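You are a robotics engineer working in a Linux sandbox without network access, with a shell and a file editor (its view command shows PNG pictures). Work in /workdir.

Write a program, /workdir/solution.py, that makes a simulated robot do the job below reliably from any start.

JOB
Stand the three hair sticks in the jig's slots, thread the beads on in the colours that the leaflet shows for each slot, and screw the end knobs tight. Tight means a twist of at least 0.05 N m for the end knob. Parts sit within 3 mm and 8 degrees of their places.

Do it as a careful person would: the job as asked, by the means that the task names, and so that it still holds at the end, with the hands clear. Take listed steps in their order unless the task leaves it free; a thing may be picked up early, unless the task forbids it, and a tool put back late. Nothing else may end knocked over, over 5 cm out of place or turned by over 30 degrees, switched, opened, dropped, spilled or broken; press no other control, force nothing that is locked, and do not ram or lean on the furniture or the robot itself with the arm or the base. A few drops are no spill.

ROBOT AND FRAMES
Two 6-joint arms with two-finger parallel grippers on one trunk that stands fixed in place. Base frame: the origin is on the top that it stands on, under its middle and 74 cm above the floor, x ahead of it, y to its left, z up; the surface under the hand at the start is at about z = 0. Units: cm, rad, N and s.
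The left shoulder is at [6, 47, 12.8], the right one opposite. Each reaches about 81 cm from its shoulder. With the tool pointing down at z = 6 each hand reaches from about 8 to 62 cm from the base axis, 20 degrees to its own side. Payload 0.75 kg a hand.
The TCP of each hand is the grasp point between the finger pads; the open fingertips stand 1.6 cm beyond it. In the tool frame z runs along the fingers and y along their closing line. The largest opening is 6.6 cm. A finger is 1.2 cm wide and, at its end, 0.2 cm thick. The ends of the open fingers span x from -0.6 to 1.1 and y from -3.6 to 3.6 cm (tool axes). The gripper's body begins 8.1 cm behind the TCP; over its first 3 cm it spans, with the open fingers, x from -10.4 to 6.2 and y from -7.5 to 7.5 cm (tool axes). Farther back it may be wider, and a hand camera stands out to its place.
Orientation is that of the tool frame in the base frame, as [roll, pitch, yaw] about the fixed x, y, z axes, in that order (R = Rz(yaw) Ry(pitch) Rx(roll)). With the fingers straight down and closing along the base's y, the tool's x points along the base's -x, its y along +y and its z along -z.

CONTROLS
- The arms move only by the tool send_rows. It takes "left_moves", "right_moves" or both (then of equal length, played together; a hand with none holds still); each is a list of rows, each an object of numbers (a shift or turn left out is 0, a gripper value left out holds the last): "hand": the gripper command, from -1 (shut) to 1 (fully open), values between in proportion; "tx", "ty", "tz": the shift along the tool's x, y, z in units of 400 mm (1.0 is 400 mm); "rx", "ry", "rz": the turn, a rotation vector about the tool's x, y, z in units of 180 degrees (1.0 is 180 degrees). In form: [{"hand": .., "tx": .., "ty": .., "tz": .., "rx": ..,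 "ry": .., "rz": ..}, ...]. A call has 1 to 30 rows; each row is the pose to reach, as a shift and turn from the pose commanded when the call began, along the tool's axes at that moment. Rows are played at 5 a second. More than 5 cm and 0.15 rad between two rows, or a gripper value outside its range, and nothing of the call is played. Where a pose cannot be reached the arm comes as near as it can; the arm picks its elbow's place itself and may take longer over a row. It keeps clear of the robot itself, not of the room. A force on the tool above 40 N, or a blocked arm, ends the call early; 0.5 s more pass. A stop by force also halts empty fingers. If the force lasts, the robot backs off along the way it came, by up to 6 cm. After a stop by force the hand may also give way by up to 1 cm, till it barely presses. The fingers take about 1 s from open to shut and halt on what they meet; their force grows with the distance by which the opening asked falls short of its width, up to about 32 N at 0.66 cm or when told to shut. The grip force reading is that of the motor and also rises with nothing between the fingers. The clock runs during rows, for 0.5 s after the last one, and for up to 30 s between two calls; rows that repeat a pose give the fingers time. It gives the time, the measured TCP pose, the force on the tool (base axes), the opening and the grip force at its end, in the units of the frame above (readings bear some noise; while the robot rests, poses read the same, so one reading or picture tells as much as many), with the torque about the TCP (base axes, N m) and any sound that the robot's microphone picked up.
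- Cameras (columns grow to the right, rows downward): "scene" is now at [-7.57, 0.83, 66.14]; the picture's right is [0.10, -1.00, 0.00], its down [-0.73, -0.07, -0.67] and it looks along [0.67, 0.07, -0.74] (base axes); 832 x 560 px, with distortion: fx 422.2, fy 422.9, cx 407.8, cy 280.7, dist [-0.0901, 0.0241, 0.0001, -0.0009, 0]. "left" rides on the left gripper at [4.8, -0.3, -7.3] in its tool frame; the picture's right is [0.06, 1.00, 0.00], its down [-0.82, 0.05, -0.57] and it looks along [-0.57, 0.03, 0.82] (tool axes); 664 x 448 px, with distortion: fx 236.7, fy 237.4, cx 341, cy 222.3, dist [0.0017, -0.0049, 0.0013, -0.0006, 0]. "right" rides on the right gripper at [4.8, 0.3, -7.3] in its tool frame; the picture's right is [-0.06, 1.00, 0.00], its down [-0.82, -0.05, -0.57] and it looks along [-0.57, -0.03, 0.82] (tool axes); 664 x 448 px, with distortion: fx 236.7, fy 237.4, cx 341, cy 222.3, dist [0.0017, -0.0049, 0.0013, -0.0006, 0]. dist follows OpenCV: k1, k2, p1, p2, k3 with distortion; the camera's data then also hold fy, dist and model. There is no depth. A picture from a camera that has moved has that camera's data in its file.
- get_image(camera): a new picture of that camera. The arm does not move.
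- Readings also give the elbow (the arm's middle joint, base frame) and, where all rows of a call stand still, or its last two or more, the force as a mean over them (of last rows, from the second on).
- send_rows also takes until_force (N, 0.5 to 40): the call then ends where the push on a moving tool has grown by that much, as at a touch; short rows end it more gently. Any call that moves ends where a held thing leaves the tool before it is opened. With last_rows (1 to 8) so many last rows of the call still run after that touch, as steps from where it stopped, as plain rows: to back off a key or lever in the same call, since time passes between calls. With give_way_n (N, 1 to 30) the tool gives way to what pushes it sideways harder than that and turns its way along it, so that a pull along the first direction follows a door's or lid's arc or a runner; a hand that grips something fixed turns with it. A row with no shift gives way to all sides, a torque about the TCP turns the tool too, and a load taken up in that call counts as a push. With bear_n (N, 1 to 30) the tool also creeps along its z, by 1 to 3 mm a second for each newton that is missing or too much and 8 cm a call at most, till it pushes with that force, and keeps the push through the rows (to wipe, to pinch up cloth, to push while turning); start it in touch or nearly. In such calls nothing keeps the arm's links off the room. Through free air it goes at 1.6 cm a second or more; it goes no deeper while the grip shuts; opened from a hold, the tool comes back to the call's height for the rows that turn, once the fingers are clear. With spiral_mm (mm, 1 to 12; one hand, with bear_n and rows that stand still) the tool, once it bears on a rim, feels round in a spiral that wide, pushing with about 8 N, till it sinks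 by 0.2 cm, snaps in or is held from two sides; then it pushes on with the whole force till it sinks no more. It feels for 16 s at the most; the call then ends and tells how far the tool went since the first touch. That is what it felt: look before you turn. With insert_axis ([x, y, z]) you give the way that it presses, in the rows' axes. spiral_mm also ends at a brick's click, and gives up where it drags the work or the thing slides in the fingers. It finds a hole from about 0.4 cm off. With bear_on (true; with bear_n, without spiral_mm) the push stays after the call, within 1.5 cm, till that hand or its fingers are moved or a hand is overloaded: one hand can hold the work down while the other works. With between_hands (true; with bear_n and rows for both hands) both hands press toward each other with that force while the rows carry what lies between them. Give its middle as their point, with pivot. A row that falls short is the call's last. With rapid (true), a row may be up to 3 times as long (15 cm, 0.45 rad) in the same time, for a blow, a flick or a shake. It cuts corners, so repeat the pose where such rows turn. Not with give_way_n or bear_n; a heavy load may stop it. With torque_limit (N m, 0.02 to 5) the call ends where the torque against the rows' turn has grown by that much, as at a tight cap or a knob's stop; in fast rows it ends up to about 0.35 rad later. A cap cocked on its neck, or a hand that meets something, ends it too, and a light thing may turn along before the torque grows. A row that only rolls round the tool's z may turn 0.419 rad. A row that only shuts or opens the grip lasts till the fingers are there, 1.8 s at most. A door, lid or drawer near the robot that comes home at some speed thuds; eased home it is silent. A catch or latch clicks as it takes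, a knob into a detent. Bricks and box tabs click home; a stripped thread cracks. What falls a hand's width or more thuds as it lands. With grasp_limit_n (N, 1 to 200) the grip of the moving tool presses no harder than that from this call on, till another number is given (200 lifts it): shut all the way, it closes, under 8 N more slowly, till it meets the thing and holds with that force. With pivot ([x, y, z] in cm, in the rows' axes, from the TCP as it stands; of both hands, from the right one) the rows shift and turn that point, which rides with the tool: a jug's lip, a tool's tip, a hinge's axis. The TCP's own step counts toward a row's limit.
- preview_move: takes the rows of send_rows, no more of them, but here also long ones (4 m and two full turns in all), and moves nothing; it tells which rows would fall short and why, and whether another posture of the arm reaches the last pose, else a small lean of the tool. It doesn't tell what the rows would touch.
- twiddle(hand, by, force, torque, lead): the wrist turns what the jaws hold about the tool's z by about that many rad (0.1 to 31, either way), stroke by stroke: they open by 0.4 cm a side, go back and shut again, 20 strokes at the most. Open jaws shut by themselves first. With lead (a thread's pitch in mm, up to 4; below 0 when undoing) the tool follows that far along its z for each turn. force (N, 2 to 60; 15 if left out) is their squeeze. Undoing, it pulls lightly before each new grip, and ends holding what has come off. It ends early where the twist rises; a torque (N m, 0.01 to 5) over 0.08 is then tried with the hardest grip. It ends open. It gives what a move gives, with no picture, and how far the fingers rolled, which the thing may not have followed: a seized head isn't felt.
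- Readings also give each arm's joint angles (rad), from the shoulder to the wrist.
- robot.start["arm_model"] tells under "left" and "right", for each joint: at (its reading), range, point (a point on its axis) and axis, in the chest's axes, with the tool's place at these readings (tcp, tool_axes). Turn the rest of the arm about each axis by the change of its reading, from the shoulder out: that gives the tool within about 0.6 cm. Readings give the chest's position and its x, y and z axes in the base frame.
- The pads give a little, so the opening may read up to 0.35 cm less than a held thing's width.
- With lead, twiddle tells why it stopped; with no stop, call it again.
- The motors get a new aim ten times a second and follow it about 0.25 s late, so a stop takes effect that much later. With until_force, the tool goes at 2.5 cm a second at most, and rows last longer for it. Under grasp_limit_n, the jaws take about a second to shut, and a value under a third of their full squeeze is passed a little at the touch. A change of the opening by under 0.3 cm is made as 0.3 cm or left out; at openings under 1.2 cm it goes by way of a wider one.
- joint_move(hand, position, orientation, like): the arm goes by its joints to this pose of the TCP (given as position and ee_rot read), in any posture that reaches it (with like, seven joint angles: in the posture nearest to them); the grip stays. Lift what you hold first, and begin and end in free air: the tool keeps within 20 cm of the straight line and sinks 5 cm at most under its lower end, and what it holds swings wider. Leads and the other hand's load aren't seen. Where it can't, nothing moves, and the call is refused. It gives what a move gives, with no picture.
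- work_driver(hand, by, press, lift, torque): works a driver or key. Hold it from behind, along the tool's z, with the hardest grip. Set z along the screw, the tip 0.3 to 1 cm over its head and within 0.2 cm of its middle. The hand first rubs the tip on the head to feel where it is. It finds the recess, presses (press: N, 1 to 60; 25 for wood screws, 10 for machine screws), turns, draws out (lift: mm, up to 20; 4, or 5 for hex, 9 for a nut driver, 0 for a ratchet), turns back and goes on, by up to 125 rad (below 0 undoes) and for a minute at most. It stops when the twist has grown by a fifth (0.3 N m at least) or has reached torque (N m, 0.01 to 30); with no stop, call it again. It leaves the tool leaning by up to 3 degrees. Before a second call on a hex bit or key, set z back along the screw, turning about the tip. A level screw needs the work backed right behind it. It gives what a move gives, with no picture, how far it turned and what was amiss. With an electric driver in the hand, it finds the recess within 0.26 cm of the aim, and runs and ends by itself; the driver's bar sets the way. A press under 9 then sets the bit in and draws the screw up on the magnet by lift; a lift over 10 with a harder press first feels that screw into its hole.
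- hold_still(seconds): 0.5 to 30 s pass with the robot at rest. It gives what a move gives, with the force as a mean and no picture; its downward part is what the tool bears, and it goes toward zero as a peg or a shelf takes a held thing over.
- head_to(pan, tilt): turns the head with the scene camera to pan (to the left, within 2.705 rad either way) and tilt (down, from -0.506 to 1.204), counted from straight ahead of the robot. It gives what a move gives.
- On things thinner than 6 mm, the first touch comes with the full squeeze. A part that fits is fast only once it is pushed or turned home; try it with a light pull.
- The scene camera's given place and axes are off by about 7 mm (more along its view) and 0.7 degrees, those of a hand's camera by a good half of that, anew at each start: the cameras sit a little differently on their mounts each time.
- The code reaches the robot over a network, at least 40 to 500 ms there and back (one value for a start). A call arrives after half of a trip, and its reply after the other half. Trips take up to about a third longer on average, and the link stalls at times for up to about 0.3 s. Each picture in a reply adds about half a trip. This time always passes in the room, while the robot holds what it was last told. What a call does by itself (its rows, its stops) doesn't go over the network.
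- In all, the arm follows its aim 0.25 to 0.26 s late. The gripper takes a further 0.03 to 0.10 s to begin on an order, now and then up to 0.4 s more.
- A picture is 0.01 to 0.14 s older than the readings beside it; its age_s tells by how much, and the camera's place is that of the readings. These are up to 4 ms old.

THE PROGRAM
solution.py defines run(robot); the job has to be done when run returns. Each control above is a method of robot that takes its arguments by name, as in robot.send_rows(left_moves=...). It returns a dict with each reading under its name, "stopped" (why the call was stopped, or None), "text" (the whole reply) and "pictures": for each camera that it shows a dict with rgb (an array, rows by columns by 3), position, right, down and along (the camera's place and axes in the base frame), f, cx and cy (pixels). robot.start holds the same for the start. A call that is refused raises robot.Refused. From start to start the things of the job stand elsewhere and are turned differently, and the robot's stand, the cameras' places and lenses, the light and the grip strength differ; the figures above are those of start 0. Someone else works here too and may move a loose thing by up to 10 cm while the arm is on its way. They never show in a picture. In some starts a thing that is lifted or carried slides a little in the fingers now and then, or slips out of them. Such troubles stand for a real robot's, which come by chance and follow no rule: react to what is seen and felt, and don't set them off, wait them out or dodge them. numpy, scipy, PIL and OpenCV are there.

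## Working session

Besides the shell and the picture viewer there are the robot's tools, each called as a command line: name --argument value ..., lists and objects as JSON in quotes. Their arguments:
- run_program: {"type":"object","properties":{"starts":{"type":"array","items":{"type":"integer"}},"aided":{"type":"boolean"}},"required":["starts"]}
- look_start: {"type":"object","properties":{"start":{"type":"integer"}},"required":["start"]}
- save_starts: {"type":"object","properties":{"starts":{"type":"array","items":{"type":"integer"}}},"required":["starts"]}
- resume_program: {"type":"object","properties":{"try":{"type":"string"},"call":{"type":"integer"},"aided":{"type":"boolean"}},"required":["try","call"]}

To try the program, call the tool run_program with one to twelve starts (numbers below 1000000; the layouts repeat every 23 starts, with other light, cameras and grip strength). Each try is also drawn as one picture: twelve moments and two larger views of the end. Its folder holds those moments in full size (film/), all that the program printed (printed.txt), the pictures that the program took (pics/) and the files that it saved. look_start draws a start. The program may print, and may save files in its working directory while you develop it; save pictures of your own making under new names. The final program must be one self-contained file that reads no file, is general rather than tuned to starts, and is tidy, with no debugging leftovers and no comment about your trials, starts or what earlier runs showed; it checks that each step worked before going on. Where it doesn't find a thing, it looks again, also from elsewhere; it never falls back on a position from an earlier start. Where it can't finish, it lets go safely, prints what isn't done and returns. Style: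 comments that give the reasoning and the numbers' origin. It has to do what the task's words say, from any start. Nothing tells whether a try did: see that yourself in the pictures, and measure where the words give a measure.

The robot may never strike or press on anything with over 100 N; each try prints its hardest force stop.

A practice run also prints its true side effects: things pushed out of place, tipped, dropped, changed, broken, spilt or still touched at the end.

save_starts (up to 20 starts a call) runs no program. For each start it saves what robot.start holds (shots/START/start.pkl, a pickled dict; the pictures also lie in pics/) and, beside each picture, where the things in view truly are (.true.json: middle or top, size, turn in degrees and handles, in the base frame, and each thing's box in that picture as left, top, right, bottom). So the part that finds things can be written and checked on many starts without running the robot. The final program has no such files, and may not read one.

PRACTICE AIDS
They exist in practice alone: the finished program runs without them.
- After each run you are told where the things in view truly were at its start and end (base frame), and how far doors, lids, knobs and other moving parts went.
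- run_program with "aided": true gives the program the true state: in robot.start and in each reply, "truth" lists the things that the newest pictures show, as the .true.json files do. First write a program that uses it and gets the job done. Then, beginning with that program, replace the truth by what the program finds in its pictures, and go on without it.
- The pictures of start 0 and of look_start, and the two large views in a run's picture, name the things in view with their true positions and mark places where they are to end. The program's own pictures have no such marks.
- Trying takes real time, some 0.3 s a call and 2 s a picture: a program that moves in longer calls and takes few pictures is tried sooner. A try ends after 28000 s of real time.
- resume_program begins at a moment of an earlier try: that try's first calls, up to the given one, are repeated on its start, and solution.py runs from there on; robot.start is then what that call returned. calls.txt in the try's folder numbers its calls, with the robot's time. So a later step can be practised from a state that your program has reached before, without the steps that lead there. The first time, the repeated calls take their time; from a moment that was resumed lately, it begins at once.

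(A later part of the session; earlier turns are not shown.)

```bash
cd /workdir; cat src/s3_arm.py
```

```text
# ---------------------------------------------------------------- the arms

JOINTS = [0, 1, 3, 4, 5, 6]     # of the seven readings the third is a joint with no range
FULL_OPENING = 6.6
WRIST_TO_TCP = 20.1             # from the arm model
LEAST_ELBOW = 0.6               # the elbow is straight at 0.2; nearer to that, poses get touchy
LEAST_WRIST = 0.4               # likewise the wrist, which is straight at 0


class Arm:
    """One arm, driven in joint space so that friction and zero errors can be allowed for."""

    def __init__(self, robot, side):
        self.robot, self.side = robot, side
        model, chest = robot.start["arm_model"][side], np.array(robot.start["chest position"])
        self.model_angles = np.array(model["at"])[JOINTS]
        self.limits = np.array(model["range"])[JOINTS]
        self.points = np.array(model["point"])[JOINTS] + chest
        self.axes = unit(np.array(model["axis"])[JOINTS])
        self.model_tool = pose(Rotation.from_matrix(np.transpose(model["tool_axes"])).as_matrix(),
                               np.array(model["tcp"]) + chest)
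        self.shoulder = self.points[1]
        self.zero = np.zeros(6)             # true joint angle minus its reading
        self.shift = np.zeros(3)            # the arm's place relative to where the head saw the jig
        self.mount = np.eye(4)              # the hand camera in the tool frame
        # Each joint rests short of its command by  offset + friction * (sign of its last motion).
        # Both are tracked by a Kalman filter; the first guesses are typical readings, in mrad.
        self.lag = np.array([[0, 0, 0, 0, 0, 0], [3, 11, 8.5, 10, 3.5, 3]]).T / 1000
        self.lag_cov = np.array([np.diag(v) ** 2 for v in zip([3, 10, 10, 4, 5, 3], [1.5, 4, 3, 4, 2, 1.5])]) / 1e6
        self.read(robot.start)
        self.command, self.in_step = self.q.copy(), False

    # -- kinematics

    def chain(self, q):
        """Joint axes, points on them, and the tool's pose at the true angles q."""
        rotation, shift, axes, points = np.eye(3), np.zeros(3), np.empty((6, 3)), np.empty((6, 3))
        for i in range(6):
            axes[i], points[i] = rotation @ self.axes[i], rotation @ self.points[i] + shift
            step = turn(axes[i] * (q[i] - self.model_angles[i]))
            rotation, shift = step @ rotation, step @ (shift - points[i]) + points[i]
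        return axes, points, pose(rotation, shift) @ self.model_tool

    def invert(self, goal, q):
        """Damped Newton steps from q; a turn of 1 rad counts as 20 cm."""
        for _ in range(30):
            axes, points, tool = self.chain(q)
            error = np.r_[goal[:3, 3] - tool[:3, 3], 20 * turn_vector(goal[:3, :3] @ tool[:3, :3].T)]
            if norm(error) < 1e-3:
                return q, True
            jacobian = np.vstack([np.cross(axes, tool[:3, 3] - points).T, 20 * axes.T])
            step = np.linalg.solve(jacobian.T @ jacobian + 0.01 * np.eye(6), jacobian.T @ error)
            q = q + step * min(1, 0.4 / np.abs(step).max())
        return q, False

    def tool(self, q=None):
        return moved(self.chain((self.q if q is None else q) + self.zero)[2], self.shift)

    def solve(self, goal, near=None):
        """The readings at which the tool is truly at goal (elbow up), or None if out of reach."""
        goal = moved(goal, -self.shift)
        wrist = goal[:3, 3] - WRIST_TO_TCP * goal[:3, 2] - self.shoulder
        if not 12 < norm(wrist) < 60:
            return None
        if near is None:
            bend = 2 * np.arccos(norm(wrist) / 60.6)            # both links are 30.3 long
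            lift = np.pi / 2 - np.arcsin(wrist[2] / norm(wrist)) - bend / 2
            sense = np.sign(self.axes[0, 2])                    # the arms are mirror images of each other
            near = np.array([sense * heading(wrist), lift - 0.2, bend + 0.2, 0, 0, 0])
            in_wrist = Rotation.from_matrix(self.chain(near)[2][:3, :3].T @ goal[:3, :3])
            near[3:] = in_wrist.as_euler("ZYZ") * [sense, 1, sense]
        q, found = self.invert(goal, near + self.zero)
        q = q - self.zero
        inside = np.all(q > self.limits[:, 0] + 0.08) and np.all(q < self.limits[:, 1] - 0.08)
        return q if found and inside and q[2] > LEAST_ELBOW and q[4] > LEAST_WRIST else None

    # -- talking to the robot

    def read(self, reply):
        """The pose is read more finely than the angles, so the angles are refined from it."""
        self.reply = reply
        tool = pose(Rotation.from_euler("xyz", reply[self.side + "_ee_rot"]).as_matrix(),
                    reply[self.side + "_position"])
        self.q = self.invert(tool, np.array(reply[self.side + "_joint angles"])[JOINTS])[0]
        self.width = reply[self.side + "_gripper_width"]
        self.squeeze = reply[self.side + "_grasp_force"]

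    def get_in_step(self):
        """Rows count from the commanded pose, which is not reported; an absolute move fixes it."""
        self.command = self.q + self.lag[:, 0]
        tool = self.chain(self.command)[2]
        self.read(self.robot.joint_move(
            hand=self.side, position=tool[:3, 3].tolist(), like=np.insert(self.command, 2, 0).tolist(),
            orientation=Rotation.from_matrix(tool[:3, :3]).as_euler("xyz").tolist()))
        self.in_step = True

    def send(self, commands, opening=None, **options):
        """Plays joint commands as rows, 30 to a call. Returns False if a torque_limit ended them."""
        for first in range(0, len(commands), 30):
            origin, rows = inverse(self.chain(self.command)[2]), []
            for q in commands[first:first + 30]:
                row = six_of(origin @ self.chain(q)[2]) / [40, 40, 40, np.pi, np.pi, np.pi]
                rows.append(dict(zip(("tx", "ty", "tz", "rx", "ry", "rz"), row.tolist())))
                if opening is not None:
                    rows[-1]["hand"] = float(2 * opening / FULL_OPENING - 1)
            self.read(self.robot.send_rows(**{self.side + "_moves": rows}, **options))
            self.command = q
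            stopped = self.reply["stopped"]
            if stopped:                         # after a stop the measured pose is the commanded one
                self.command, self.in_step = self.q.copy(), False
                if "torque_limit" in options and "torque" in stopped:
                    return False
                raise Trouble(stopped.split(";")[0])
        return True

    def follow(self, path, speed=3.0, free=True, **options):
        """Runs through joint readings at up to speed cm a row, easing in and out.

        In free air the lag that is left at the end trains the friction model."""
        path = np.vstack([self.q, path])
        tools = [self.tool(q) for q in path]
        steps = [six_of(inverse(a) @ b) for a, b in zip(tools, tools[1:])]
        rows = np.r_[0, np.cumsum([max(norm(s[:3]) / speed, norm(s[3:]) / min(0.11, speed / 12), 1e-6)
                                   for s in steps])]
        pace = np.ones(int(np.ceil(rows[-1])) + 1)
        pace[0], pace[-1] = 0.6, 0.4
        commands, last, run = [], self.q, np.zeros(6)
        for at in np.cumsum(pace) * rows[-1] / pace.sum():
            q = np.array([np.interp(at, rows, path[:, j]) for j in range(6)])
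            run = np.where((q - last) * run > 0, run + q - last, q - last)
            commands.append(q + self.lag[:, 0] + self.lag[:, 1] * np.clip(run / 0.001, -1, 1))
            last = q
        self.send(commands + commands[-1:], **options)
        travel = norm((self.q - path[0])[:5])
        # The offsets come from gravity, so they drift as the posture changes, most in the big joints.
        self.lag_cov[:, 0, 0] += (np.array([5, 40, 40, 5, 20, 3]) / 1000 * travel) ** 2 + 3e-4 ** 2
        for j in range(6):
            if free and min(abs(run[j]), np.abs(self.q[j] - path[:, j]).max()) > 0.002:
                seen = np.array([1, np.sign(run[j])])
                gain = self.lag_cov[j] @ seen / (seen @ self.lag_cov[j] @ seen + 0.002 ** 2)
                self.lag[j] += gain * (self.command[j] - self.q[j] - seen @ self.lag[j])
                self.lag_cov[j] -= np.outer(gain, seen @ self.lag_cov[j])

    def straight(self, goal, q=None):
        """Joint readings along the straight line to goal, or None if it leaves the reach."""
        q = self.q if q is None else q
        start, path = self.tool(q), []
        six = six_of(inverse(start) @ goal)
        count = int(max(norm(six[:3]) / 1.5, norm(six[3:]) / 0.15)) + 1
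        for k in range(1, count + 1):
            q = self.solve(start @ nudge(six * k / count), q)
            if q is None:
                return None
            path.append(q)
        return path

    def go(self, goal, **options):
        path = self.straight(goal)
        if path is None:
            raise Trouble(f"the {self.side} hand cannot reach {goal[:3, 3].round(1)}")
        self.follow(path, **options)

    def miss(self, goal):
        """Where the tool is relative to goal, along goal's axes."""
        return (inverse(goal) @ self.tool())[:3, 3]

    def reach(self, goal, tolerance, speed=0.6):
        """A move in free air that is repeated while friction leaves it short."""
        for _ in range(4):
            self.go(goal, speed=speed)
            if np.all(np.abs(self.miss(goal)) < tolerance):
                break

    def grip(self, opening, **options):
        self.send([self.command] * 2, opening, **options)

    def holds(self, width=None):
        """The pads give, so the opening reads up to 0.35 less than the width between them."""
        return self.squeeze > 3 and (self.width > 0.5 if width is None else -0.35 < self.width - width < 0.12)

    def relax(self):
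        """Takes the allowance for friction out of the command, so the tool presses on nothing."""
        self.send([self.q + self.lag[:, 0]] * 2)

    def roll(self, angle, step, **options):
        """Turns only the last joint, to a reading. Returns False if a torque_limit ended it."""
        angles = np.linspace(self.command[5], angle, int(abs(angle - self.command[5]) / step) + 2)
        return self.send([np.r_[self.command[:5], a] for a in np.r_[angles[1:], angle]], **options)
```

```bash
cd /workdir; cat src/s4_models.py src/s4b_find.py src/s5_calib.py
```

```text
# ---------------------------------------------------------------- what the things look like
# Sizes were measured in calibrated pictures of the kit and of the hand.

PLATE = np.array([4.15, 9.44, 1.33])        # the jig's plate: half depth, half length, top
BLOCK = np.array([1.59, 8.18, 5.6])         # the block on it
SLOTS = (5.8, 0.0, -5.8)                    # y of slots 1, 2 and 3, marked by as many red dots
DOTS = np.array([(-2.89, y, PLATE[2]) for y in (5.8, 0.45, -0.45, -4.9, -5.8, -6.7)])
FINGERTIP = 1.6                             # beyond the TCP


def ring(radius, z, count=32, phase=0.0):
    angle = phase + np.arange(count) * 2 * np.pi / count
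    return np.c_[radius * np.cos(angle), radius * np.sin(angle), np.full(count, z)]


def rectangle(x, y, z):
    return np.array([(-x, -y, z), (x, -y, z), (x, y, z), (-x, y, z)])


def select(keep, *arrays):
    return tuple(array[keep] for array in arrays)


def finger_corners(opening, side):
    """Near and far corner of a fingertip, its inner edge's far end, and its outer edge's two ends."""
    corners = np.array([(0.79, 0, FINGERTIP), (-0.19, 0, FINGERTIP), (-2.62, 0.68, -5),
                        (0.79, 0.2, FINGERTIP), (1.61, 1.97, -2.5)])
    return (corners + [0, opening / 2, 0]) * [1, side, 1]


def finger_edges(opening):
    def edges(view, frame):
        starts, ends = [], []
        for side in (-1, 1):
            near, far, inner, tip, outer = finger_corners(opening, side)
            for a, b, share in ((near, far, 0.85), (far, inner, 0.6), (tip, outer, 0.7)):
                starts.append(a + 0.1 * (b - a))
                ends.append(a + share * (b - a))
        return along_lines(view, frame, starts, ends, 3)
    return edges


def mask_fingers(view, mount, opening):
    """Blanks each finger and the round boss at its root."""
    root = np.array([(2, 2.3, -5), (2, 0.7, -5.5), (-3.2, 0.8, -6.5), (-3.2, 4, -7.5), (2.5, 4, -7.5)])
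    boss = np.vstack([ring(1.1, y, 12)[:, [0, 2, 1]] + [1.85, 0, -5.45] for y in (0.7, 2.6)])
    for side in (-1, 1):
        base, bulge = ((cloud + [0, opening / 2, 0]) * [1, side, 1] for cloud in (root, boss))
        for cloud in (np.vstack([finger_corners(opening, side), base]), bulge):
            hull = cv2.convexHull(np.round(view.project(cloud, inverse(mount))).astype(np.int32))
            cv2.fillConvexPoly(view.free, hull, 0)
    view.free = cv2.erode(view.free, np.ones((3, 3), np.uint8))


def jig_edges(view, frame):
    """The jig's clean edges: where a side face shows, the edge above it is too faint to use."""
    eye = inverse(frame)[:3, 3]
    facing = np.array([-eye[1], eye[0], eye[1], -eye[0]])
    loops = [(rectangle(*PLATE), facing < PLATE[[1, 0, 1, 0]]),
             (rectangle(*BLOCK), facing < BLOCK[[1, 0, 1, 0]] - 0.5),
             (rectangle(*BLOCK[:2], PLATE[2]), facing > BLOCK[[1, 0, 1, 0]] + 2)]
    starts = np.vstack([loop[use] for loop, use in loops])
    ends = np.vstack([np.roll(loop, -1, 0)[use] for loop, use in loops])
    spacing = 1300 / norm(eye) / 15
    dots = [ring(0.286, 0, 12) + dot for dot in DOTS]
    parts = (along_lines(view, frame, starts, ends, spacing),
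             along_lines(view, frame, np.vstack(dots), np.vstack([np.roll(d, -1, 0) for d in dots]), spacing / 2))
    points, pixels, normals = (np.concatenate(x) for x in zip(*parts))
    towards = eye - points + 1e-9
    low, high = ((BLOCK - 0.03) * [-1, -1, 0] - points) / towards, (BLOCK - 0.03 - points) / towards
    behind_block = np.maximum(np.minimum(low, high).max(1), 0) < np.maximum(low, high).min(1)
    clear = view.shows(pixels + 2 * normals) & view.shows(pixels - 2 * normals)
    return select(~behind_block & clear, points, pixels, normals)


def from_above(view, z, box, cell):
    """The picture redrawn on the level z over box (x0, x1, y0, y1), and where it is seen."""
    x, y = np.meshgrid(np.arange(box[0], box[1], cell), np.arange(box[2], box[3], cell), indexing="ij")
    points = apply(inverse(view.camera), np.stack([x, y, np.full_like(x, z)], -1))
    pixels = view.project(points, np.eye(4))
    return sample(view.image, pixels), view.shows(pixels) & (norm(points[..., :2]) < 2 * points[..., 2])


def blurred(image, sigma):
    return cv2.GaussianBlur(np.float32(image), (0, 0), sigma)


def shifted(image, cells):
    return cv2.warpAffine(image, np.float32([[1, 0, -cells[1]], [0, 1, -cells[0]]]), image.shape[1::-1])


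def find_jig(view, box, yaws):
    """Looks for the six red dots together with the three dark slots. Gives a score to 1 and a pose."""
    cell = 0.15
    plate, seen = from_above(view, PLATE[2], box, cell)
    red = blurred(np.log((plate[..., 0] + 20) / (plate[..., 1] + 20)), 1.3)
    red = np.float32(np.clip(cv2.morphologyEx(red, cv2.MORPH_TOPHAT, np.ones((9, 9))) / 0.3, 0, 1) * seen)
    block, seen = from_above(view, BLOCK[2], box, cell)
    dark = cv2.morphologyEx(blurred(np.log(block[..., 0] + 20), 1.5), cv2.MORPH_BLACKHAT, np.ones((11, 11)))
    dark = cv2.dilate(np.float32(np.clip(dark / 0.5, 0, 1) * seen), np.ones((7, 7)))
    near_red, best = cv2.dilate(red, np.ones((3, 3))), (-1, None)
    for yaw in yaws:
        rotation = turn([0, 0, yaw]) / cell
        dots = [shifted(near_red, rotation @ dot) for dot in DOTS]
        slots = [shifted(dark, rotation @ [0, y, 0]) for y in SLOTS]
        gaps = np.max([shifted(red, rotation @ [DOTS[0, 0], y, 0]) for y in (-3, 3, 4.5, 7.1)], 0)
        score = blurred((np.mean(dots, 0) + np.min(dots, 0) + np.mean(slots, 0) + np.min(slots, 0)) / 4 - gaps / 2, 1)
        i, j = np.unravel_index(score.argmax(), score.shape)
        if score[i, j] > best[0]:
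            best = score[i, j], flat(box[0] + i * cell, box[2] + j * cell, yaw)
    return best


def solid_edges(pieces, rims=(), spacing=2.0, held=False):
    """Edges of a thing made of convex pieces (point clouds, nearest first) and of rims on it.

    A rim is (loop, how many of the pieces can hide it). Fingers lie behind what they hold."""
    def edges(view, frame):
        parts, hulls = [], []

        def add(loop, hiders):
            points, pixels, normals = along_lines(view, frame, loop, np.roll(loop, -1, 0), spacing)
            keep = np.all((pixels > 3) & (pixels < np.subtract(view.image.shape[1::-1], 4)), 1)
            if not held and len(points):
                keep &= view.shows(pixels)
            for hull in hiders:
                outward = unit((np.roll(hull, -1, 0) - hull)[:, ::-1] * [1, -1])
                keep &= (pixels @ outward.T - (hull * outward).sum(1)).max(1) > 1
            parts.append(select(keep, points, pixels, normals))

        for cloud in pieces:
            pixels = view.project(cloud, frame)
            order = cv2.convexHull(np.float32(pixels), returnPoints=False).ravel()
            add(cloud[order], hulls)
            hulls.append(pixels[order])
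        for loop, hiders in rims:
            add(loop, hulls[:hiders])
        return tuple(np.concatenate(x) for x in zip(*parts))
    return edges


def lathe(*profile):
    return np.vstack([ring(radius, z) for radius, z in profile])


# A hair stick has its origin at the blade's point, z along it and y across the flat blade.
COLLAR = 9.7                                # the middle of the brass collar, which is 1 cm high
STICK_LENGTH = 15.5
BRASS_WORK = [lathe((0.19, 14.93), (0.19, 15.36), (0.08, STICK_LENGTH)),
              lathe((0.182, 10.2), (0.182, 14.93)), lathe((0.58, 9.2), (0.58, 10.2))]
SECTION = np.vstack([rectangle(0.15, 0.35, 0), rectangle(0.1, 0.4, 0)])          # its edges are bevelled
BLADE = np.vstack([rectangle(0.05, 0.08, 0), SECTION + UP, SECTION + 9.2 * UP])
COLLAR_RIM = [(ring(0.58, 10.2), 2)]
RACK_PITCH, RACK_FLOOR = 4.75, 0.8
SHEET = np.array([42.4, 30.2])              # a leaflet's card; it leans back by 30 degrees
MAT_BLUE = np.array([0.8, 1.0, 1.2])        # the mat's mean red and blue against its green


def white_balance(view, jig):
    """Gains that take out a camera's colour cast, judged by the blue mat round the jig."""
    x, y = jig[:2, 3]
    top, seen = from_above(view, 0, (x - 14, x + 13, y - 24, y + 24), 0.5)
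    colour = np.median(top[seen & (top[..., 2] > 1.1 * top[..., 0])], 0)
    return np.float32(MAT_BLUE * colour[1] / colour)


def brassiness(colours):
    """0 to 1: brass holds far less blue than even wood in shadow."""
    return np.clip((np.log((colours[..., 0] + colours[..., 1] + 12) / (2 * colours[..., 2] + 12)) - 0.75) / 0.4, 0, 1)


def brass_inside(colours):
    return 0.1 + np.roll(ndimage.uniform_filter1d(brassiness(colours), 5, axis=1), 4, 1)


def find_rack(view, box):
    """Three brass collars in a row, each with its pin above and its dark blade below."""
    cell = 0.15

    def level(z, measure, slack):
        image, seen = from_above(view, z, box, cell)
        return cv2.dilate(blurred(measure(image) * seen, 1.2), np.ones((slack, slack)))

    def darkness(image):
        return np.clip(1.6 - image.max(2) / 90, 0, 1)

    collar = level(RACK_FLOOR + COLLAR, brassiness, 3)
    stick = collar * (1 + np.mean([level(z, brassiness, 5) for z in (13, 14, 15)], 0)
                      + np.mean([level(z, darkness, 5) for z in (6.5, 7.5, 8.5)], 0)) / 3
    best = -1, None
    for yaw in np.radians(range(-90, 90, 2)):
        step = turn([0, 0, yaw])[:, 0] * RACK_PITCH / cell
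        three = [shifted(np.float32(stick), k * step) for k in (-1, 0, 1)]
        score = blurred(np.min(three, 0) + np.mean(three, 0), 1.5) / 2
        i, j = np.unravel_index(score.argmax(), score.shape)
        if score[i, j] > best[0]:
            best = score[i, j], flat(box[0] + i * cell, box[2] + j * cell, yaw)
    return best


def on_sheet(across, up):
    """Points of a leaflet in its frame, from cm to the reader's right of its middle and cm up it."""
    across, up = np.broadcast_arrays(across, up)
    return np.stack([up * np.sin(np.pi / 6), -across, up * np.cos(np.pi / 6)], -1)


def sheet_edges(view, frame):
    corners = on_sheet(np.array([-1, 1, 1, -1]) * SHEET[0] / 2, np.array([0, 0, 1, 1]) * SHEET[1])
    points, pixels, normals = along_lines(view, frame, np.roll(corners, -1, 0), corners, 4)
    return select(view.shows(pixels), points, pixels, normals)


def paper_inside(colours):
    white = colours.min(2)
    return np.clip((np.roll(white, 5, 1) - np.roll(white, -5, 1)) / 25, 0, 1)


def find_leaflet(view, near):
    fit = Fit(sheet_edges, [(view, view.camera)], near, [2, 3, 0, 0, 0, 0.05], (30, 12, 5, 3), paper_inside)
    return Fit(sheet_edges, [(view, view.camera)], fit.frame, [0.3] * 3 + [0.01] * 3, (3, 2, 1.5), paper_inside)


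def prism(sides, radius, bevel, corner):
    """A bead with flat sides, one of them facing y, with bevelled edges and cut corners."""
    return np.array([turn([0, 0, 2 * np.pi * k / sides]) @ (sign * (r * np.tan(np.pi / sides) - corner), r, z)
                     for r, z in ((radius - bevel, -0.6), (radius, bevel - 0.6), (radius, 0.6 - bevel), (radius - bevel, 0.6))
                     for k in range(sides) for sign in (-1, 1)])


# Beads and knobs have z along the hole and their origin 0.6 above the foot, half a bead's height.
BEAD = 1.2
BARREL = lathe((0.55, -0.6), (0.77, -0.45), (0.81, -0.25), (0.81, 0.25), (0.77, 0.45), (0.55, 0.6))
KNOB = lathe((0.62, -0.6), (0.72, -0.5), (0.72, 0.27), (0.64, 0.5), (0.48, 0.7), (0.25, 0.85), (0.05, 0.9))
# For each kind: its outline, its width between the fingers and the number of its flat sides.
SHAPES = {"white": (BARREL, 1.6, 0), "pink": (BARREL, 1.6, 0), "yellow": (BARREL, 1.6, 0),
          "green": (prism(4, 0.725, 0.095, 0.125), 1.4, 4), "blue": (prism(6, 0.76, 0.075, 0), 1.5, 6),
          "knob": (KNOB, 1.4, 0)}


class Part:
    """A bead or a knob. frame is in the base frame, or in the tool's while the part is held."""

    def __init__(self, kind, frame, score=1.0):
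        self.kind, self.frame, self.score = kind, frame, score
        self.sure, self.failures = False, 0

    outline = property(lambda self: SHAPES[self.kind][0])
    sides = property(lambda self: SHAPES[self.kind][2])
    place = property(lambda self: self.frame[:3, 3])
    upright = property(lambda self: self.frame[2, 2] > 0.7)

    @property
    def width(self):
        """Between the fingers; a six-sided bead that lies on its side is taken by its corners."""
        return SHAPES[self.kind][1] / (np.cos(np.pi / 6) if self.sides == 6 and not self.upright else 1)

    def edges(self, held=False):
        def visible(view, frame):
            eye = unit(inverse(frame)[:3, 3])
            end = np.sign(eye[2])
            holed = abs(eye[2]) > 0.55 and (self.kind != "knob" or end < 0)
            return solid_edges([self.outline], [(ring(0.258, 0.46 * end), 0)] * int(holed), 1.5, held)(view, frame)
        return visible


# ---------------------------------------------------------------- finding beads and knobs

WORK_AREA, CELL = (-4, 63, -27, 57), 0.2
# Each kind's log(red / green) and log(blue / green) after white balance, and how much they vary.
HUES = {"white": (0.01, -0.06, 0.07, 0.10), "pink": (0.58, 0.2, 0.2, 0.13), "yellow": (0.13, -0.85, 0.08, 0.3),
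        "knob": (0.27, -0.8, 0.08, 0.28), "green": (-0.6, -0.52, 0.2, 0.16), "blue": (-0.4, 0.5, 0.13, 0.09)}


def tones(colours):
    """Two measures of hue, which light and shade change little, and one of brightness."""
    red, green, blue = np.moveaxis(np.log(colours + 8), -1, 0)
    return np.stack([red - green, blue - green, 0.5 * np.log(colours.mean(-1) + 8)], -1)


def likeness(tone, kind):
    hue = HUES[kind]
    return np.exp(-0.25 * (((tone[..., :2] - hue[:2]) / hue[2:]) ** 2).sum(-1))


def open_table(view, tall_things, z, area):
    """The picture redrawn on the level z, and where nothing known hides that level."""
    top, seen = from_above(view, z, area, CELL)
    eye, seen = view.camera[:3, 3], np.uint8(seen)
    for cloud in tall_things:
        shadow = eye[:2] + (cloud[:, :2] - eye[:2]) * (eye[2] - z) / np.maximum(eye[2] - cloud[:, 2:], 2)
        cv2.fillConvexPoly(seen, cv2.convexHull(np.int32((shadow - area[::2])[:, ::-1] / CELL)), 0)
    return top, seen


def part_scores(view, tall_things, area):
    """For each kind a map of spots of its colour and size, and a map of how well the view shows them."""
    top, seen = open_table(view, tall_things, 0.8, area)
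    eye, corner = view.camera[:3, 3], np.array(area[::2])
    cells = np.stack(np.indices(seen.shape, np.float32), -1)
    slant = (cells * CELL + corner - eye[:2]) / (eye[2] - 0.8)
    tone = tones(blurred(top, 0.6))

    def at(offset):
        return sample(tone, (cells + offset / CELL)[..., ::-1])

    # Rings inside, just outside and well outside a bead's outline, which a slanted view draws out.
    inner, outer, far = (np.array([at(radius * way + share * slant * (unit(slant) @ way)[..., None])
                                   for way in ring(1, 0, 12)[:, :2]])
                         for radius, share in ((0.5, 0.2), (1.08, 0.65), (1.7, 0.65)))
    hue_gap, light_gap = norm((inner - outer)[..., :2]), np.maximum(inner - outer, 0)[..., 2]
    # One side in twelve may match its background by chance. White stands out by its brightness too.
    coloured, white = (np.clip(np.partition(gap, 1, axis=0)[1] / 0.2 - 0.25, 0, 1)
                       for gap in (hue_gap, np.hypot(hue_gap, light_gap)))
    overflow = np.median(norm((outer - far)[..., :2]), 0) / (np.median(norm((inner - far)[..., :2]), 0) + 0.05)
    own = np.median(inner, 0)
    hole = np.clip((own - at(0.3 * slant))[..., 2] / 0.08, 0, 1)
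    cues = {"white": white, "yellow": coloured * (0.7 + 0.3 * hole), "knob": coloured * (1 - 0.4 * hole)}
    scores = [cues.get(kind, coloured) * likeness(own, kind) * np.clip(2 - 4 * overflow, 0, 1) for kind in HUES]
    pixels_per_cm = view.focal[0] / eye[2] / (1 + norm(slant) ** 2)
    return np.float32(scores), cv2.erode(seen, np.ones((9, 9))) * np.clip(pixels_per_cm - 2.5, 0, 7)


def find_parts(views, tall_things, area):
    """Parts on which the views agree, the surest first."""
    total, weight = 0, 0
    for view in views:
        scores, quality = part_scores(view, tall_things, area)
        total = total + np.array([cv2.dilate(score, np.ones((3, 3))) for score in scores]) * quality
        weight = weight + quality
    total, parts = np.array([blurred(score / (weight + 0.5), 1.2) for score in total]), []
    while total.max() > 0.25:
        kind, i, j = np.unravel_index(total.argmax(), total.shape)
        parts.append(Part(list(HUES)[kind], flat(area[0] + i * CELL, area[2] + j * CELL, 0, BEAD / 2), total.max()))
        total[:, max(i - 7, 0):i + 8, max(j - 7, 0):j + 8] = 0
    return parts


# ---------------------------------------------------------------- calibration

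def fit_mount(arm, view):
    """Finds the camera's true place on the hand from the fingers' edges (stated error: 4 mm, 0.4 deg)."""
    given = inverse(arm.chain(arm.q)[2]) @ view.camera

    def beside_dark(colours):
        return ndimage.minimum_filter1d(colours.max(2), 7, axis=1) < 90

    fit = Fit(finger_edges(arm.width), [(view, given)], np.eye(4), [0.45] * 3 + [0.003] * 3,
              (35, 8, 3, 1.5), beside_dark)
    arm.mount = inverse(fit.frame) @ given
    return fit.support > 0.85


def lock_on_jig(view, jig, spread, tries=3):
    """Fits the jig from a rough pose; spread is (cm across the view, cm along it, rad)."""
    for _ in range(tries):
        pivot = pose(swing(UP, view.camera[:3, 3] - jig[:3, 3]), jig[:3, 3] + 3 * UP)
        reach = np.clip(3 * spread[0] * view.focal[0] / norm(view.camera[:3, 3] - jig[:3, 3]), 6, 20)
        fit = Fit(jig_edges, [(view, view.camera)], jig, np.repeat(spread, (2, 1, 3)), (reach, 5, 3, 1.5), pivot=pivot)
        if fit.support > 0.8 and fit.count > 90:
            return fit
    return None


def search_jig(view, near):
    """With the joints' zeros still unknown the camera may be some cm off, also in height."""
    given, (x, y), found = view.camera, near[:2, 3], []
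    for lift in (0, -1.2, 1.2, -2.4, 2.4, -3.6, 3.6):
        view.camera = moved(given, lift * UP)
        score, jig = find_jig(view, (x - 14, x + 14, y - 16, y + 16), heading(near[:, 0]) + np.radians(range(-12, 13, 3)))
        found.append((score, moved(jig, -lift * UP)))
    view.camera = given
    for _, jig in sorted(found, key=lambda item: -item[0])[:3]:
        fit = lock_on_jig(view, jig, (0.3, 1.0, 0.05))
        if fit:
            return fit
    return None


class Calibration:
    """Works out an arm's joint zeros from its camera's views of the jig."""

    # Spreads of the joint zeros (stated: 2 to 6 deg at the hand), of the arm's place (the head
    # camera's error) and of what the fingers' edges leave open about the camera's place.
    SPREAD = np.r_[[0.035] * 6, 1.5, 1.5, 0.05, [0.05] * 3, [0.006] * 3]

    def __init__(self, arm, jig):
        self.arm, self.jig, self.mount = arm, jig, arm.mount
        self.values, self.sightings = np.zeros(15), []

    def add(self, view):
        fit = lock_on_jig(view, self.jig, (0.5, 0.7, 0.02) if len(self.sightings) > 2 else (1, 1, 0.04))
        fit = fit or search_jig(view, self.jig)
        if fit:
            fit = Fit(jig_edges, [(view, view.camera)], fit.frame, [2] * 3 + [0.05] * 3, (1.5, 1.5))
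            # No posture fits the model better than about half a millimetre and 0.15 deg.
            covariance = np.linalg.inv(fit.information) / 4 + np.diag([0.06] * 3 + [0.003] * 3) ** 2
            root = np.linalg.cholesky(np.linalg.inv(covariance)).T
            self.sightings.append((view.q, inverse(view.camera) @ fit.frame, root))
            self.solve()
        return bool(fit)

    def use(self, values):
        tips = pose(position=(0, 0, FINGERTIP))
        self.arm.zero, self.arm.shift = values[:6], values[6:9]
        self.arm.mount = tips @ nudge(values[9:]) @ inverse(tips) @ self.mount

    def errors(self, values):
        self.use(values)
        arm, errors = self.arm, [values / self.SPREAD]
        for q, seen, root in self.sightings:
            errors.append(root @ six_of(inverse(arm.tool(q) @ arm.mount @ seen) @ self.jig))
        return np.concatenate(errors)

    def solve(self):
        self.values = least_squares(self.errors, self.values, x_scale=self.SPREAD, loss="soft_l1",
                                    f_scale=2, max_nfev=12).x
        misfit = norm(self.errors(self.values)[15:].reshape(-1, 6))
        if len(misfit) > 4 and misfit.max() > 8:        # a view that locked on the wrong edges
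            del self.sightings[misfit.argmax()]
            self.solve()
```

```bash
cd /workdir; cat src/s6_room.py src/s7_job.py src/s7b_leaflet.py
```

```text
# ---------------------------------------------------------------- keeping clear of things

def box_points(frame, half, gap=0.8):
    """Points on the top and the sides of a box that stands on the table (half depth, half length, top)."""
    axes = [np.linspace(low, high, int((high - low) / gap) + 2) for low, high in zip(np.multiply(half, [-1, -1, 0]), half)]
    grid = np.stack(np.meshgrid(*axes), -1).reshape(-1, 3)
    return apply(frame, grid[(np.abs(grid) > np.subtract(half, 1e-6)).any(1)])


def post_points(x, y, radius, top):
    count = max(6, int(8 * radius))
    return np.vstack([ring(radius, z, count) for z in np.linspace(top, 0.3, int(top / 0.7) + 2)]) + [x, y, 0]


def hand_boxes(opening, load):
    """The hand and the points of its load as boxes (x0, x1, y0, y1, z0, z1); its body is padded by 0.6 cm."""
    body = np.array([(-3.3, 3.3, -7.5, 7.5, -11.3, -8.1),       # the fingers' rail
                     (3.0, 6.4, -1.4, 1.4, -9.2, -6.6),         # the camera
                     (-10.6, -3.0, -2.3, 2.3, -14.5, -8.8),     # the box opposite
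                     (-3.0, 3.0, -3.0, 3.0, -23.0, -11.3)]) + np.tile([-0.6, 0.6], 3)
    boxes = list(body) + [np.repeat(point, 2) + np.tile([-0.9, 0.9], 3) for point in load]
    for front, back in zip((1.6, 0.8, 0, -1.2, -2.6, -4), (0.8, 0, -1.2, -2.6, -4, -8.1)):
        rise = FINGERTIP - back
        x = max(-0.2 - 0.37 * rise, -3.2), 3.1 if back < -4 else 0.8 + 0.2 * rise
        outer = opening / 2 + min(0.2 + 0.43 * rise, 2.7)
        boxes += [(*x, opening / 2, outer, back, front), (*x, -outer, -opening / 2, back, front)]
    return np.array(boxes)


def segment_distance(points, a, b):
    share = np.clip((points - a) @ (b - a) / ((b - a) @ (b - a)), 0, 1)
    return norm(points - a - share[:, None] * (b - a))


class Room:
    """What stands on the table, as named point clouds, and ways round it."""

    def __init__(self, arms):
        self.things = {}
        # Each arm's foot plate and turret, and the head's post; only the hands can meet these.
        self.robot = np.vstack([post_points(*arm.shoulder[:2], radius, top) for arm in arms
                                for radius, top in ((11, 1.5), (7.5, 9), (6, 17))] + [post_points(0, 0, 5.5, 30)])

    def fixtures(self):
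        return [cloud for name, cloud in self.things.items() if not isinstance(name, Part)]

    def clearance(self, arm, path, opening, load=(), without=()):
        """The least gap along the path, up to 5 cm. The fingertips may come down to the table."""
        things = np.vstack([cloud for name, cloud in self.things.items() if name not in without] + [[(0, 0, 999)]])
        points, tall = np.vstack([things, self.robot]), things[things[:, 2] > 4]
        boxes, least = hand_boxes(opening, load), 5.0
        middles, halves = (boxes[:, 1::2] + boxes[:, ::2]) / 2, (boxes[:, 1::2] - boxes[:, ::2]) / 2
        for q in path:
            _, joints, tool = arm.chain(q + arm.zero)
            tool, (elbow, wrist) = moved(tool, arm.shift), joints[[2, 4]] + arm.shift
            local = apply(inverse(tool), points)
            local = local[(np.abs(local[:, 0] + 2) < 14) & (np.abs(local[:, 1]) < 13) & (local[:, 2] < 17)]
            if len(local):
                least = min(least, norm(np.maximum(np.abs(local[:, None] - middles) - halves, 0)).min())
            lowest = apply(tool, middles)[:, 2] - halves @ np.abs(tool[2, :3])
            least = min(least, lowest[:4].min(), lowest[-6:].min(),
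                        segment_distance(tall, elbow, wrist).min() - 4,
                        segment_distance(tall, wrist + 12 * unit(elbow - wrist), wrist).min() - 6,
                        segment_distance(tall, arm.shoulder, elbow).min() - 4.5)
        return least

    @staticmethod
    def lift(arm, q, height):
        """The way up from q to a height, drawing in towards the shoulder where the reach ends."""
        path, tool = [q], arm.tool(q)
        while tool[2, 3] < height - 0.01:
            inwards = unit((arm.shoulder - tool[:3, 3]) * [1, 1, 0])
            for pull in (0, 0.5, 1, 2, -1):
                step = moved(tool, min(1.5, height - tool[2, 3]) * (UP + pull * inwards))
                q = arm.solve(step, path[-1])
                if q is not None:
                    break
            else:
                break
            path.append(q)
            tool = step
        return path

    def route(self, arm, goal, opening, load=(), without=(), margin=1.5):
        """Up, across and down to the readings goal, no higher than needed. None if there is no way."""
        def gap(path):
            return self.clearance(arm, path, opening, load, without)

        best, start_gap, goal_gap = (0.15, None), gap([arm.q]), gap([goal])
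        for height in (0, 9, 14, 20, 24, 28, 33):
            up, down = self.lift(arm, arm.q, height), self.lift(arm, goal, height)[::-1]
            count = int(np.abs((down[0] - up[-1]) * [50, 50, 35, 15, 15, 8]).max() / 1.5) + 2
            across = np.linspace(up[-1], down[0], count)
            if min(arm.tool(q)[2, 3] for q in across[::3]) < min(5, arm.tool()[2, 3], arm.tool(goal)[2, 3]) - 0.5:
                continue
            spare = min(gap(up) / min(margin, max(start_gap - 0.2, 0.05)), gap(down) / min(margin, max(goal_gap - 0.2, 0.05)),
                        gap(across) / margin)
            if spare > best[0]:
                best = spare, up + list(across) + down
            if spare >= 1:
                break
        return best[1] if best[0] > 0.4 else None


# ---------------------------------------------------------------- the robot at the table

CLEAR_ROW = 95          # the middle row of the part of a hand's picture that the fingers leave free
# Views of the jig from which an arm learns its joint zeros: x and y by the jig, distance, yaw, lean.
JIG_VIEWS = {"left": [(0, 0, 31, 0, 0), (0, 6, 27, -0.9, 0), (-1, 15, 28, 0, 0), (-1, 2, 25, -0.3, 0.35),
                      (0, -13, 27, 0, 0), (0, -3, 25, 0.8, 0), (-1, 0, 20, 0, 0)],
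             "right": [(0, 0, 36, 1.1, 0.3), (0, 0, 32, 0.3, 0.3), (0, -2, 30, 1.7, 0.3), (0, 0, 42, 0.7, 0),
                       (0, -3, 26, 1.1, 0.5), (0, 0, 34, -0.2, 0.4)]}


# Tilts of the hand for taking something off the table, by size: a far thing needs the hand to lean
# outwards, a near one inwards. Beyond these the camera or the box opposite it comes down on the table.
TILTS = (0, 0.15, -0.15, 0.3, -0.3, 0.45, -0.45, 0.58, -0.58)


def note(*words):
    print(*words)


def back(tool, distance):
    return tool @ pose(position=(0, 0, -distance))


def fingertip_grasp(middle, height, yaw, tilt):
    """The tool pose with a thing's middle between the fingertips, and these 0.2 off the ground, height below."""
    x = 0.3 + 0.25 * tilt
    corner = max((0.79 - x) * np.sin(tilt), (-0.19 - x) * np.sin(tilt))
    depth = (height - 0.2 + 0.1 * abs(tilt) - corner) / np.cos(tilt)
    return pointing_down(middle, yaw, tilt) @ pose(position=(-x, 0, depth - FINGERTIP))


class Bench:
    """Looking, moving about, and learning where the large things are."""

    def __init__(self, robot):
        self.robot = robot
        self.left, self.right = self.arms = Arm(robot, "left"), Arm(robot, "right")
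        self.room = Room(self.arms)
        self.gains = {"scene": 1, "left": 1, "right": 1}
        self.jig = self.leaflet = None
        self.calibrated, self.parked = set(), set()
        self.load = ()                      # points of what is carried, in the tool frame

    def look(self, arm=None):
        """A picture from a hand's camera, or from the head's."""
        name = arm.side if arm else "scene"
        view = View(self.robot.get_image(camera=name)["pictures"][name])
        view.image *= self.gains[name]
        if arm:
            view.q, view.camera = arm.q, arm.tool() @ arm.mount
            mask_fingers(view, arm.mount, arm.width)
        return view

    def travel(self, arm, goal, opening=None, without=(), margin=1.5):
        """Goes to a tool pose by a way that is clear of everything known; the other arm waits aside."""
        for other in self.arms:
            if other is not arm:
                self.park(other)
        self.parked.discard(arm)
        self.drive(arm, goal, opening, without, margin)

    def drive(self, arm, goal, opening=None, without=(), margin=1.5):
        q = arm.solve(goal)
        if not arm.in_step and self.room.clearance(arm, [arm.q], arm.width, self.load, without) > 2:
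            arm.get_in_step()
        path = None if q is None else self.room.route(
            arm, q, max(arm.width, opening or 0), self.load, without, margin)
        if path is None:
            raise Trouble(f"no clear way for the {arm.side} hand to {goal[:3, 3].round(1)}")
        arm.follow(path, opening=opening)

    def park(self, arm):
        """High beside its shoulder an arm hides nothing from the head."""
        if arm not in self.parked:
            self.drive(arm, pointing_down(arm.shoulder * [1, 1, 0] + ((14, 4, 30) if arm is self.left else (18, 12, 28))))
            self.parked.add(arm)

    def vantage(self, arm, target, distance, yaw=0.0, lean=0.0, margin=3.0):
        """A tool pose that shows target above the fingers, leaning over to it if it is far."""
        eye = arm.mount[:3, 3]
        sight = eye + distance * arm.mount[:3, :3] @ unit([0, (CLEAR_ROW - 224) / 237, 1])
        axis = unit(np.cross(np.subtract(target, arm.shoulder), UP))
        for angle in np.r_[np.arange(lean, 0.9, 0.07), np.arange(lean, -0.6, -0.07)]:
            rotation = turn(axis * angle) @ pointing_down((0, 0, 0), yaw)[:3, :3]
            tool = pose(rotation, target - rotation @ sight)
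            q = arm.solve(tool)
            if q is not None and q[2] > LEAST_ELBOW + 0.15 and self.room.clearance(arm, [q], FULL_OPENING) > margin:
                return tool
        return None

    def look_at(self, arm, target, distance, yaw=0.0, lean=0.0, margin=3.0):
        tool = self.vantage(arm, target, distance, yaw, lean, margin)
        if tool is None:
            return None
        self.travel(arm, tool, FULL_OPENING, margin=margin)
        return self.look(arm)

    def overview(self, pan=0.33, tilt=0.95):
        for arm in self.arms:
            self.park(arm)
        self.robot.head_to(pan=pan, tilt=tilt)
        return self.look()

    def searches(self):
        """Ever wider looks: by the head, then by the left hand from above, from three sides in turn."""
        for yaw in (0, -1.6, 1.6):
            for pan, tilt in ((0.33, 0.95), (0.8, 1.15), (-0.4, 1.15)):
                yield self.overview(pan, tilt)
            for x, y in ((3, 0), (8, 20), (6, -20), (-12, -8), (-12, 14), (-12, -28), (0, 32), (-22, -5)):
                yield self.look_at(self.left, apply(self.jig, (x, y, 0)), 26, yaw)

    def free_spot(self, arm, placing, room):
        """The nearest spot with so much room round it, well in the left hand's reach, and a yaw for it.

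        placing(spot, yaw) is the tool pose that sets the load down there."""
        low = np.vstack([cloud[cloud[:, 2] < 6, :2] for cloud in self.room.things.values()])
        spots = apply(self.jig, [(x, y, 0) for x in range(-22, 10, 2) for y in range(-24, 22, 2)])[:, :2]
        for spot in sorted(spots, key=lambda spot: norm(spot - arm.tool()[:2, 3])):
            if 32 < norm(spot - self.left.shoulder[:2]) < 51 and spot[0] > 14 and norm(low - spot).min() > room:
                for yaw in heading(spot - arm.shoulder[:2]) + np.array([0, 0.6, -0.6]):
                    path = [arm.solve(back(placing(spot, yaw), distance)) for distance in (0, 2.5, 5)]
                    if all(q is not None for q in path) and self.room.clearance(arm, path, 3.0, self.load) > 1:
                        return spot, yaw
        raise Trouble("there is no free spot to set things down")

    def face_jig(self):
        """Turns the head to the jig. Returns where its camera then is."""
        self.robot.head_to(pan=heading(self.jig[:3, 3]) - 0.15, tilt=0.95)
        return self.look().camera[:3, 3]

    def prepare(self):
        """Clears the head's view and finds the jig and the leaflets in it. Returns that view."""
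        for arm in self.arms:
            found = fit_mount(arm, View(self.robot.start["pictures"][arm.side]))
            arm.get_in_step()
            arm.follow(self.room.lift(arm, arm.q, 28))
            self.park(arm)
            if not (found or fit_mount(arm, View(self.robot.get_image(camera=arm.side)["pictures"][arm.side]))):
                note("mount doubtful", arm.side)
                arm.mount_spread = 0.3
        for pan, tilt in ((0.33, 0.95), (0.1, 0.9), (0.55, 0.9), (-0.3, 0.95)):
            view = self.overview(pan, tilt)
            score, jig = find_jig(view, (12, 58, -25, 45), np.radians(range(-60, 61, 3)))
            fit = Fit(jig_edges, [(view, view.camera)], jig, [0.3, 0.3, 0, 0, 0, 0.03], (4, 2, 1.5))
            if score > 0.4 and fit.support > 0.6:
                break
        else:
            raise Trouble("the jig was not found")
        self.set_jig(fit.frame)
        self.gains["scene"] = white_balance(view, self.jig)
        view.image *= self.gains["scene"]
        # Each kit's leaflet stands behind it; the next kit is to the right, and nothing of it is 10 cm high.
        self.leaflet, other = (find_leaflet(view, self.jig @ flat(16, y, 0)).frame for y in (0, -55))
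        card = on_sheet(*np.meshgrid(np.linspace(-0.5, 0.5, 28) * SHEET[0], np.linspace(0, 1, 20) * SHEET[1])).reshape(-1, 3)
        self.room.things.update({"leaflet": apply(self.leaflet, card), "other leaflet": apply(other, card),
                                 "other kit": box_points(other @ flat(-19, -2, 0), (17, 19, 10), 2)})
        return view

    def set_jig(self, frame):
        self.jig = flat(*frame[:2, 3], heading(frame[:, 0]))
        self.room.things.update(plate=box_points(self.jig, PLATE), block=box_points(self.jig, BLOCK))

    def calibrate(self, arm):
        """Views the jig from several postures. Returns the views, which also show the table round it."""
        calibration, views = Calibration(arm, self.jig), []
        for x, y, distance, yaw, lean in JIG_VIEWS[arm.side]:
            view = self.look_at(arm, apply(self.jig, (x, y, 2)), distance, yaw, lean,
                                3.0 if calibration.sightings else 4.9)
            if view:
                views.append(view)
                calibration.add(view)
        note("calibrated", len(views), len(calibration.sightings), np.degrees(arm.zero), calibration.values[6:9], calibration.errors(calibration.values)[15:].std())
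        if len(calibration.sightings) < 3:
            raise Trouble(f"the {arm.side} camera did not find the jig")
        self.gains[arm.side] = 1
        for view in views:
            view.camera = arm.tool(view.q) @ arm.mount
        self.gains[arm.side] = np.median([white_balance(view, self.jig) for view in views], 0)
        for view in views:
            view.image *= self.gains[arm.side]
        self.calibrated.add(arm)
        return views

    def drift(self, view):
        """The small correction that takes the left arm's idea of the base frame to the jig's."""
        tcp = pose(position=(view.camera @ inverse(self.left.mount))[:3, 3])
        fit = Fit(jig_edges, [(view, view.camera)], self.jig, [0.2] * 3 + [0.005] * 3, (6, 3, 1.5, 1.5), pivot=tcp)
        note("drift", fit.support, fit.count, six_of(inverse(tcp) @ self.jig @ inverse(fit.frame) @ tcp) * [10, 10, 10, 57, 57, 57])
        if fit.support < 0.6 or fit.count < 60:
            raise Trouble("the jig is not where it was")
        return self.jig @ inverse(fit.frame)


# ---------------------------------------------------------------- reading the leaflet

LAYERS = 4
# The printed colours as log(red / green) and log(blue / green) against the paper.
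INKS = {"white": (0.04, -0.07), "pink": (0.86, 0.29), "yellow": (0.27, -0.97), "green": (-0.53, -0.43), "blue": (-0.27, 0.52)}


def read_drawing(view, leaflet):
    """The beads of slots 1 to 3, from the bottom up, in the drawing of the finished sticks; or None.

    The drawing is in the leaflet's lowest row, with slot 1 (one dot) on the left. Its sticks are
    found by what does not depend on the beads: a brass knob and collar over a black blade."""
    cell = 0.04
    across, up = np.meshgrid(np.arange(-1.5, 11.5, cell), np.arange(14, 4, -cell))
    panel = sample(view.image, view.project(apply(leaflet, on_sheet(across, up))))
    paper = blurred(cv2.morphologyEx(blurred(panel, 2), cv2.MORPH_CLOSE, np.ones((1, 31))), 6)
    panel = blurred(panel / (paper + 1) * 200, 1.5)
    light, brass = np.clip(panel.mean(2) / 100 - 0.7, 0, 1), np.clip(np.minimum(-tones(panel)[..., 1] / 0.6, panel[..., 0] / 80), 0, 1)
    best = 0.0, None
    for pitch in np.arange(2.3, 3.0, 0.05) / cell:          # between the sticks; the other sizes go with it
        def at(image, down, aside=0.0):
            return shifted(np.float32(image), (down * pitch, aside * pitch))

        cues = [at(brass, 0), at(brass, 1), at(light, -0.23), 1 - at(brass, 1.2), 1 - at(light, 1.25), 1 - at(light, 1.55),
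                *(at(light, 1.35, side) for side in (-0.17, 0.17))]
        stick = blurred(np.prod(cues, 0), 2)
        for drop in np.arange(0.04, 0.18, 0.02):
            score = np.min([at(stick, k * drop, k) for k in range(3)], 0)
            if score.max() > best[0]:
                best = score.max(), (np.unravel_index(score.argmax(), score.shape), pitch, drop)
    if best[0] < 0.1:
        return None
    (row, column), pitch, drop = best[1]
    spots = [[(column + k * pitch, row + (k * drop + 0.235 + 0.194 * above) * pitch) for above in range(LAYERS)[::-1]]
             for k in range(3)]
    hues = tones(sample(panel, spots))[..., :2]
    gaps = norm(hues[:, :, None] - np.array(list(INKS.values())))
    note("leaflet", best[0], pitch * cell, drop, gaps.min(2).max())
    return [[list(INKS)[k] for k in beads] for beads in gaps.argmin(2)] if gaps.min(2).max() < 0.35 else None


def read_leaflet(bench):
    """Reads the drawing with the left hand's camera, from one place after another till two readings agree."""
    readings = []
    for distance, yaw, lean in ((17, 0, 0.5), (20, 0, 0.4), (18, -0.4, 0.5), (18, 0.4, 0.5), (23, 0, 0.3), (16, -0.2, 0.4)):
        view = bench.look_at(bench.left, apply(bench.leaflet, on_sheet(5, 9)), distance, yaw, lean)
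        reading = view and read_drawing(view, bench.leaflet)
        if reading and reading in readings:
            return reading
        readings.append(reading)
    raise Trouble("the leaflet could not be read")
```

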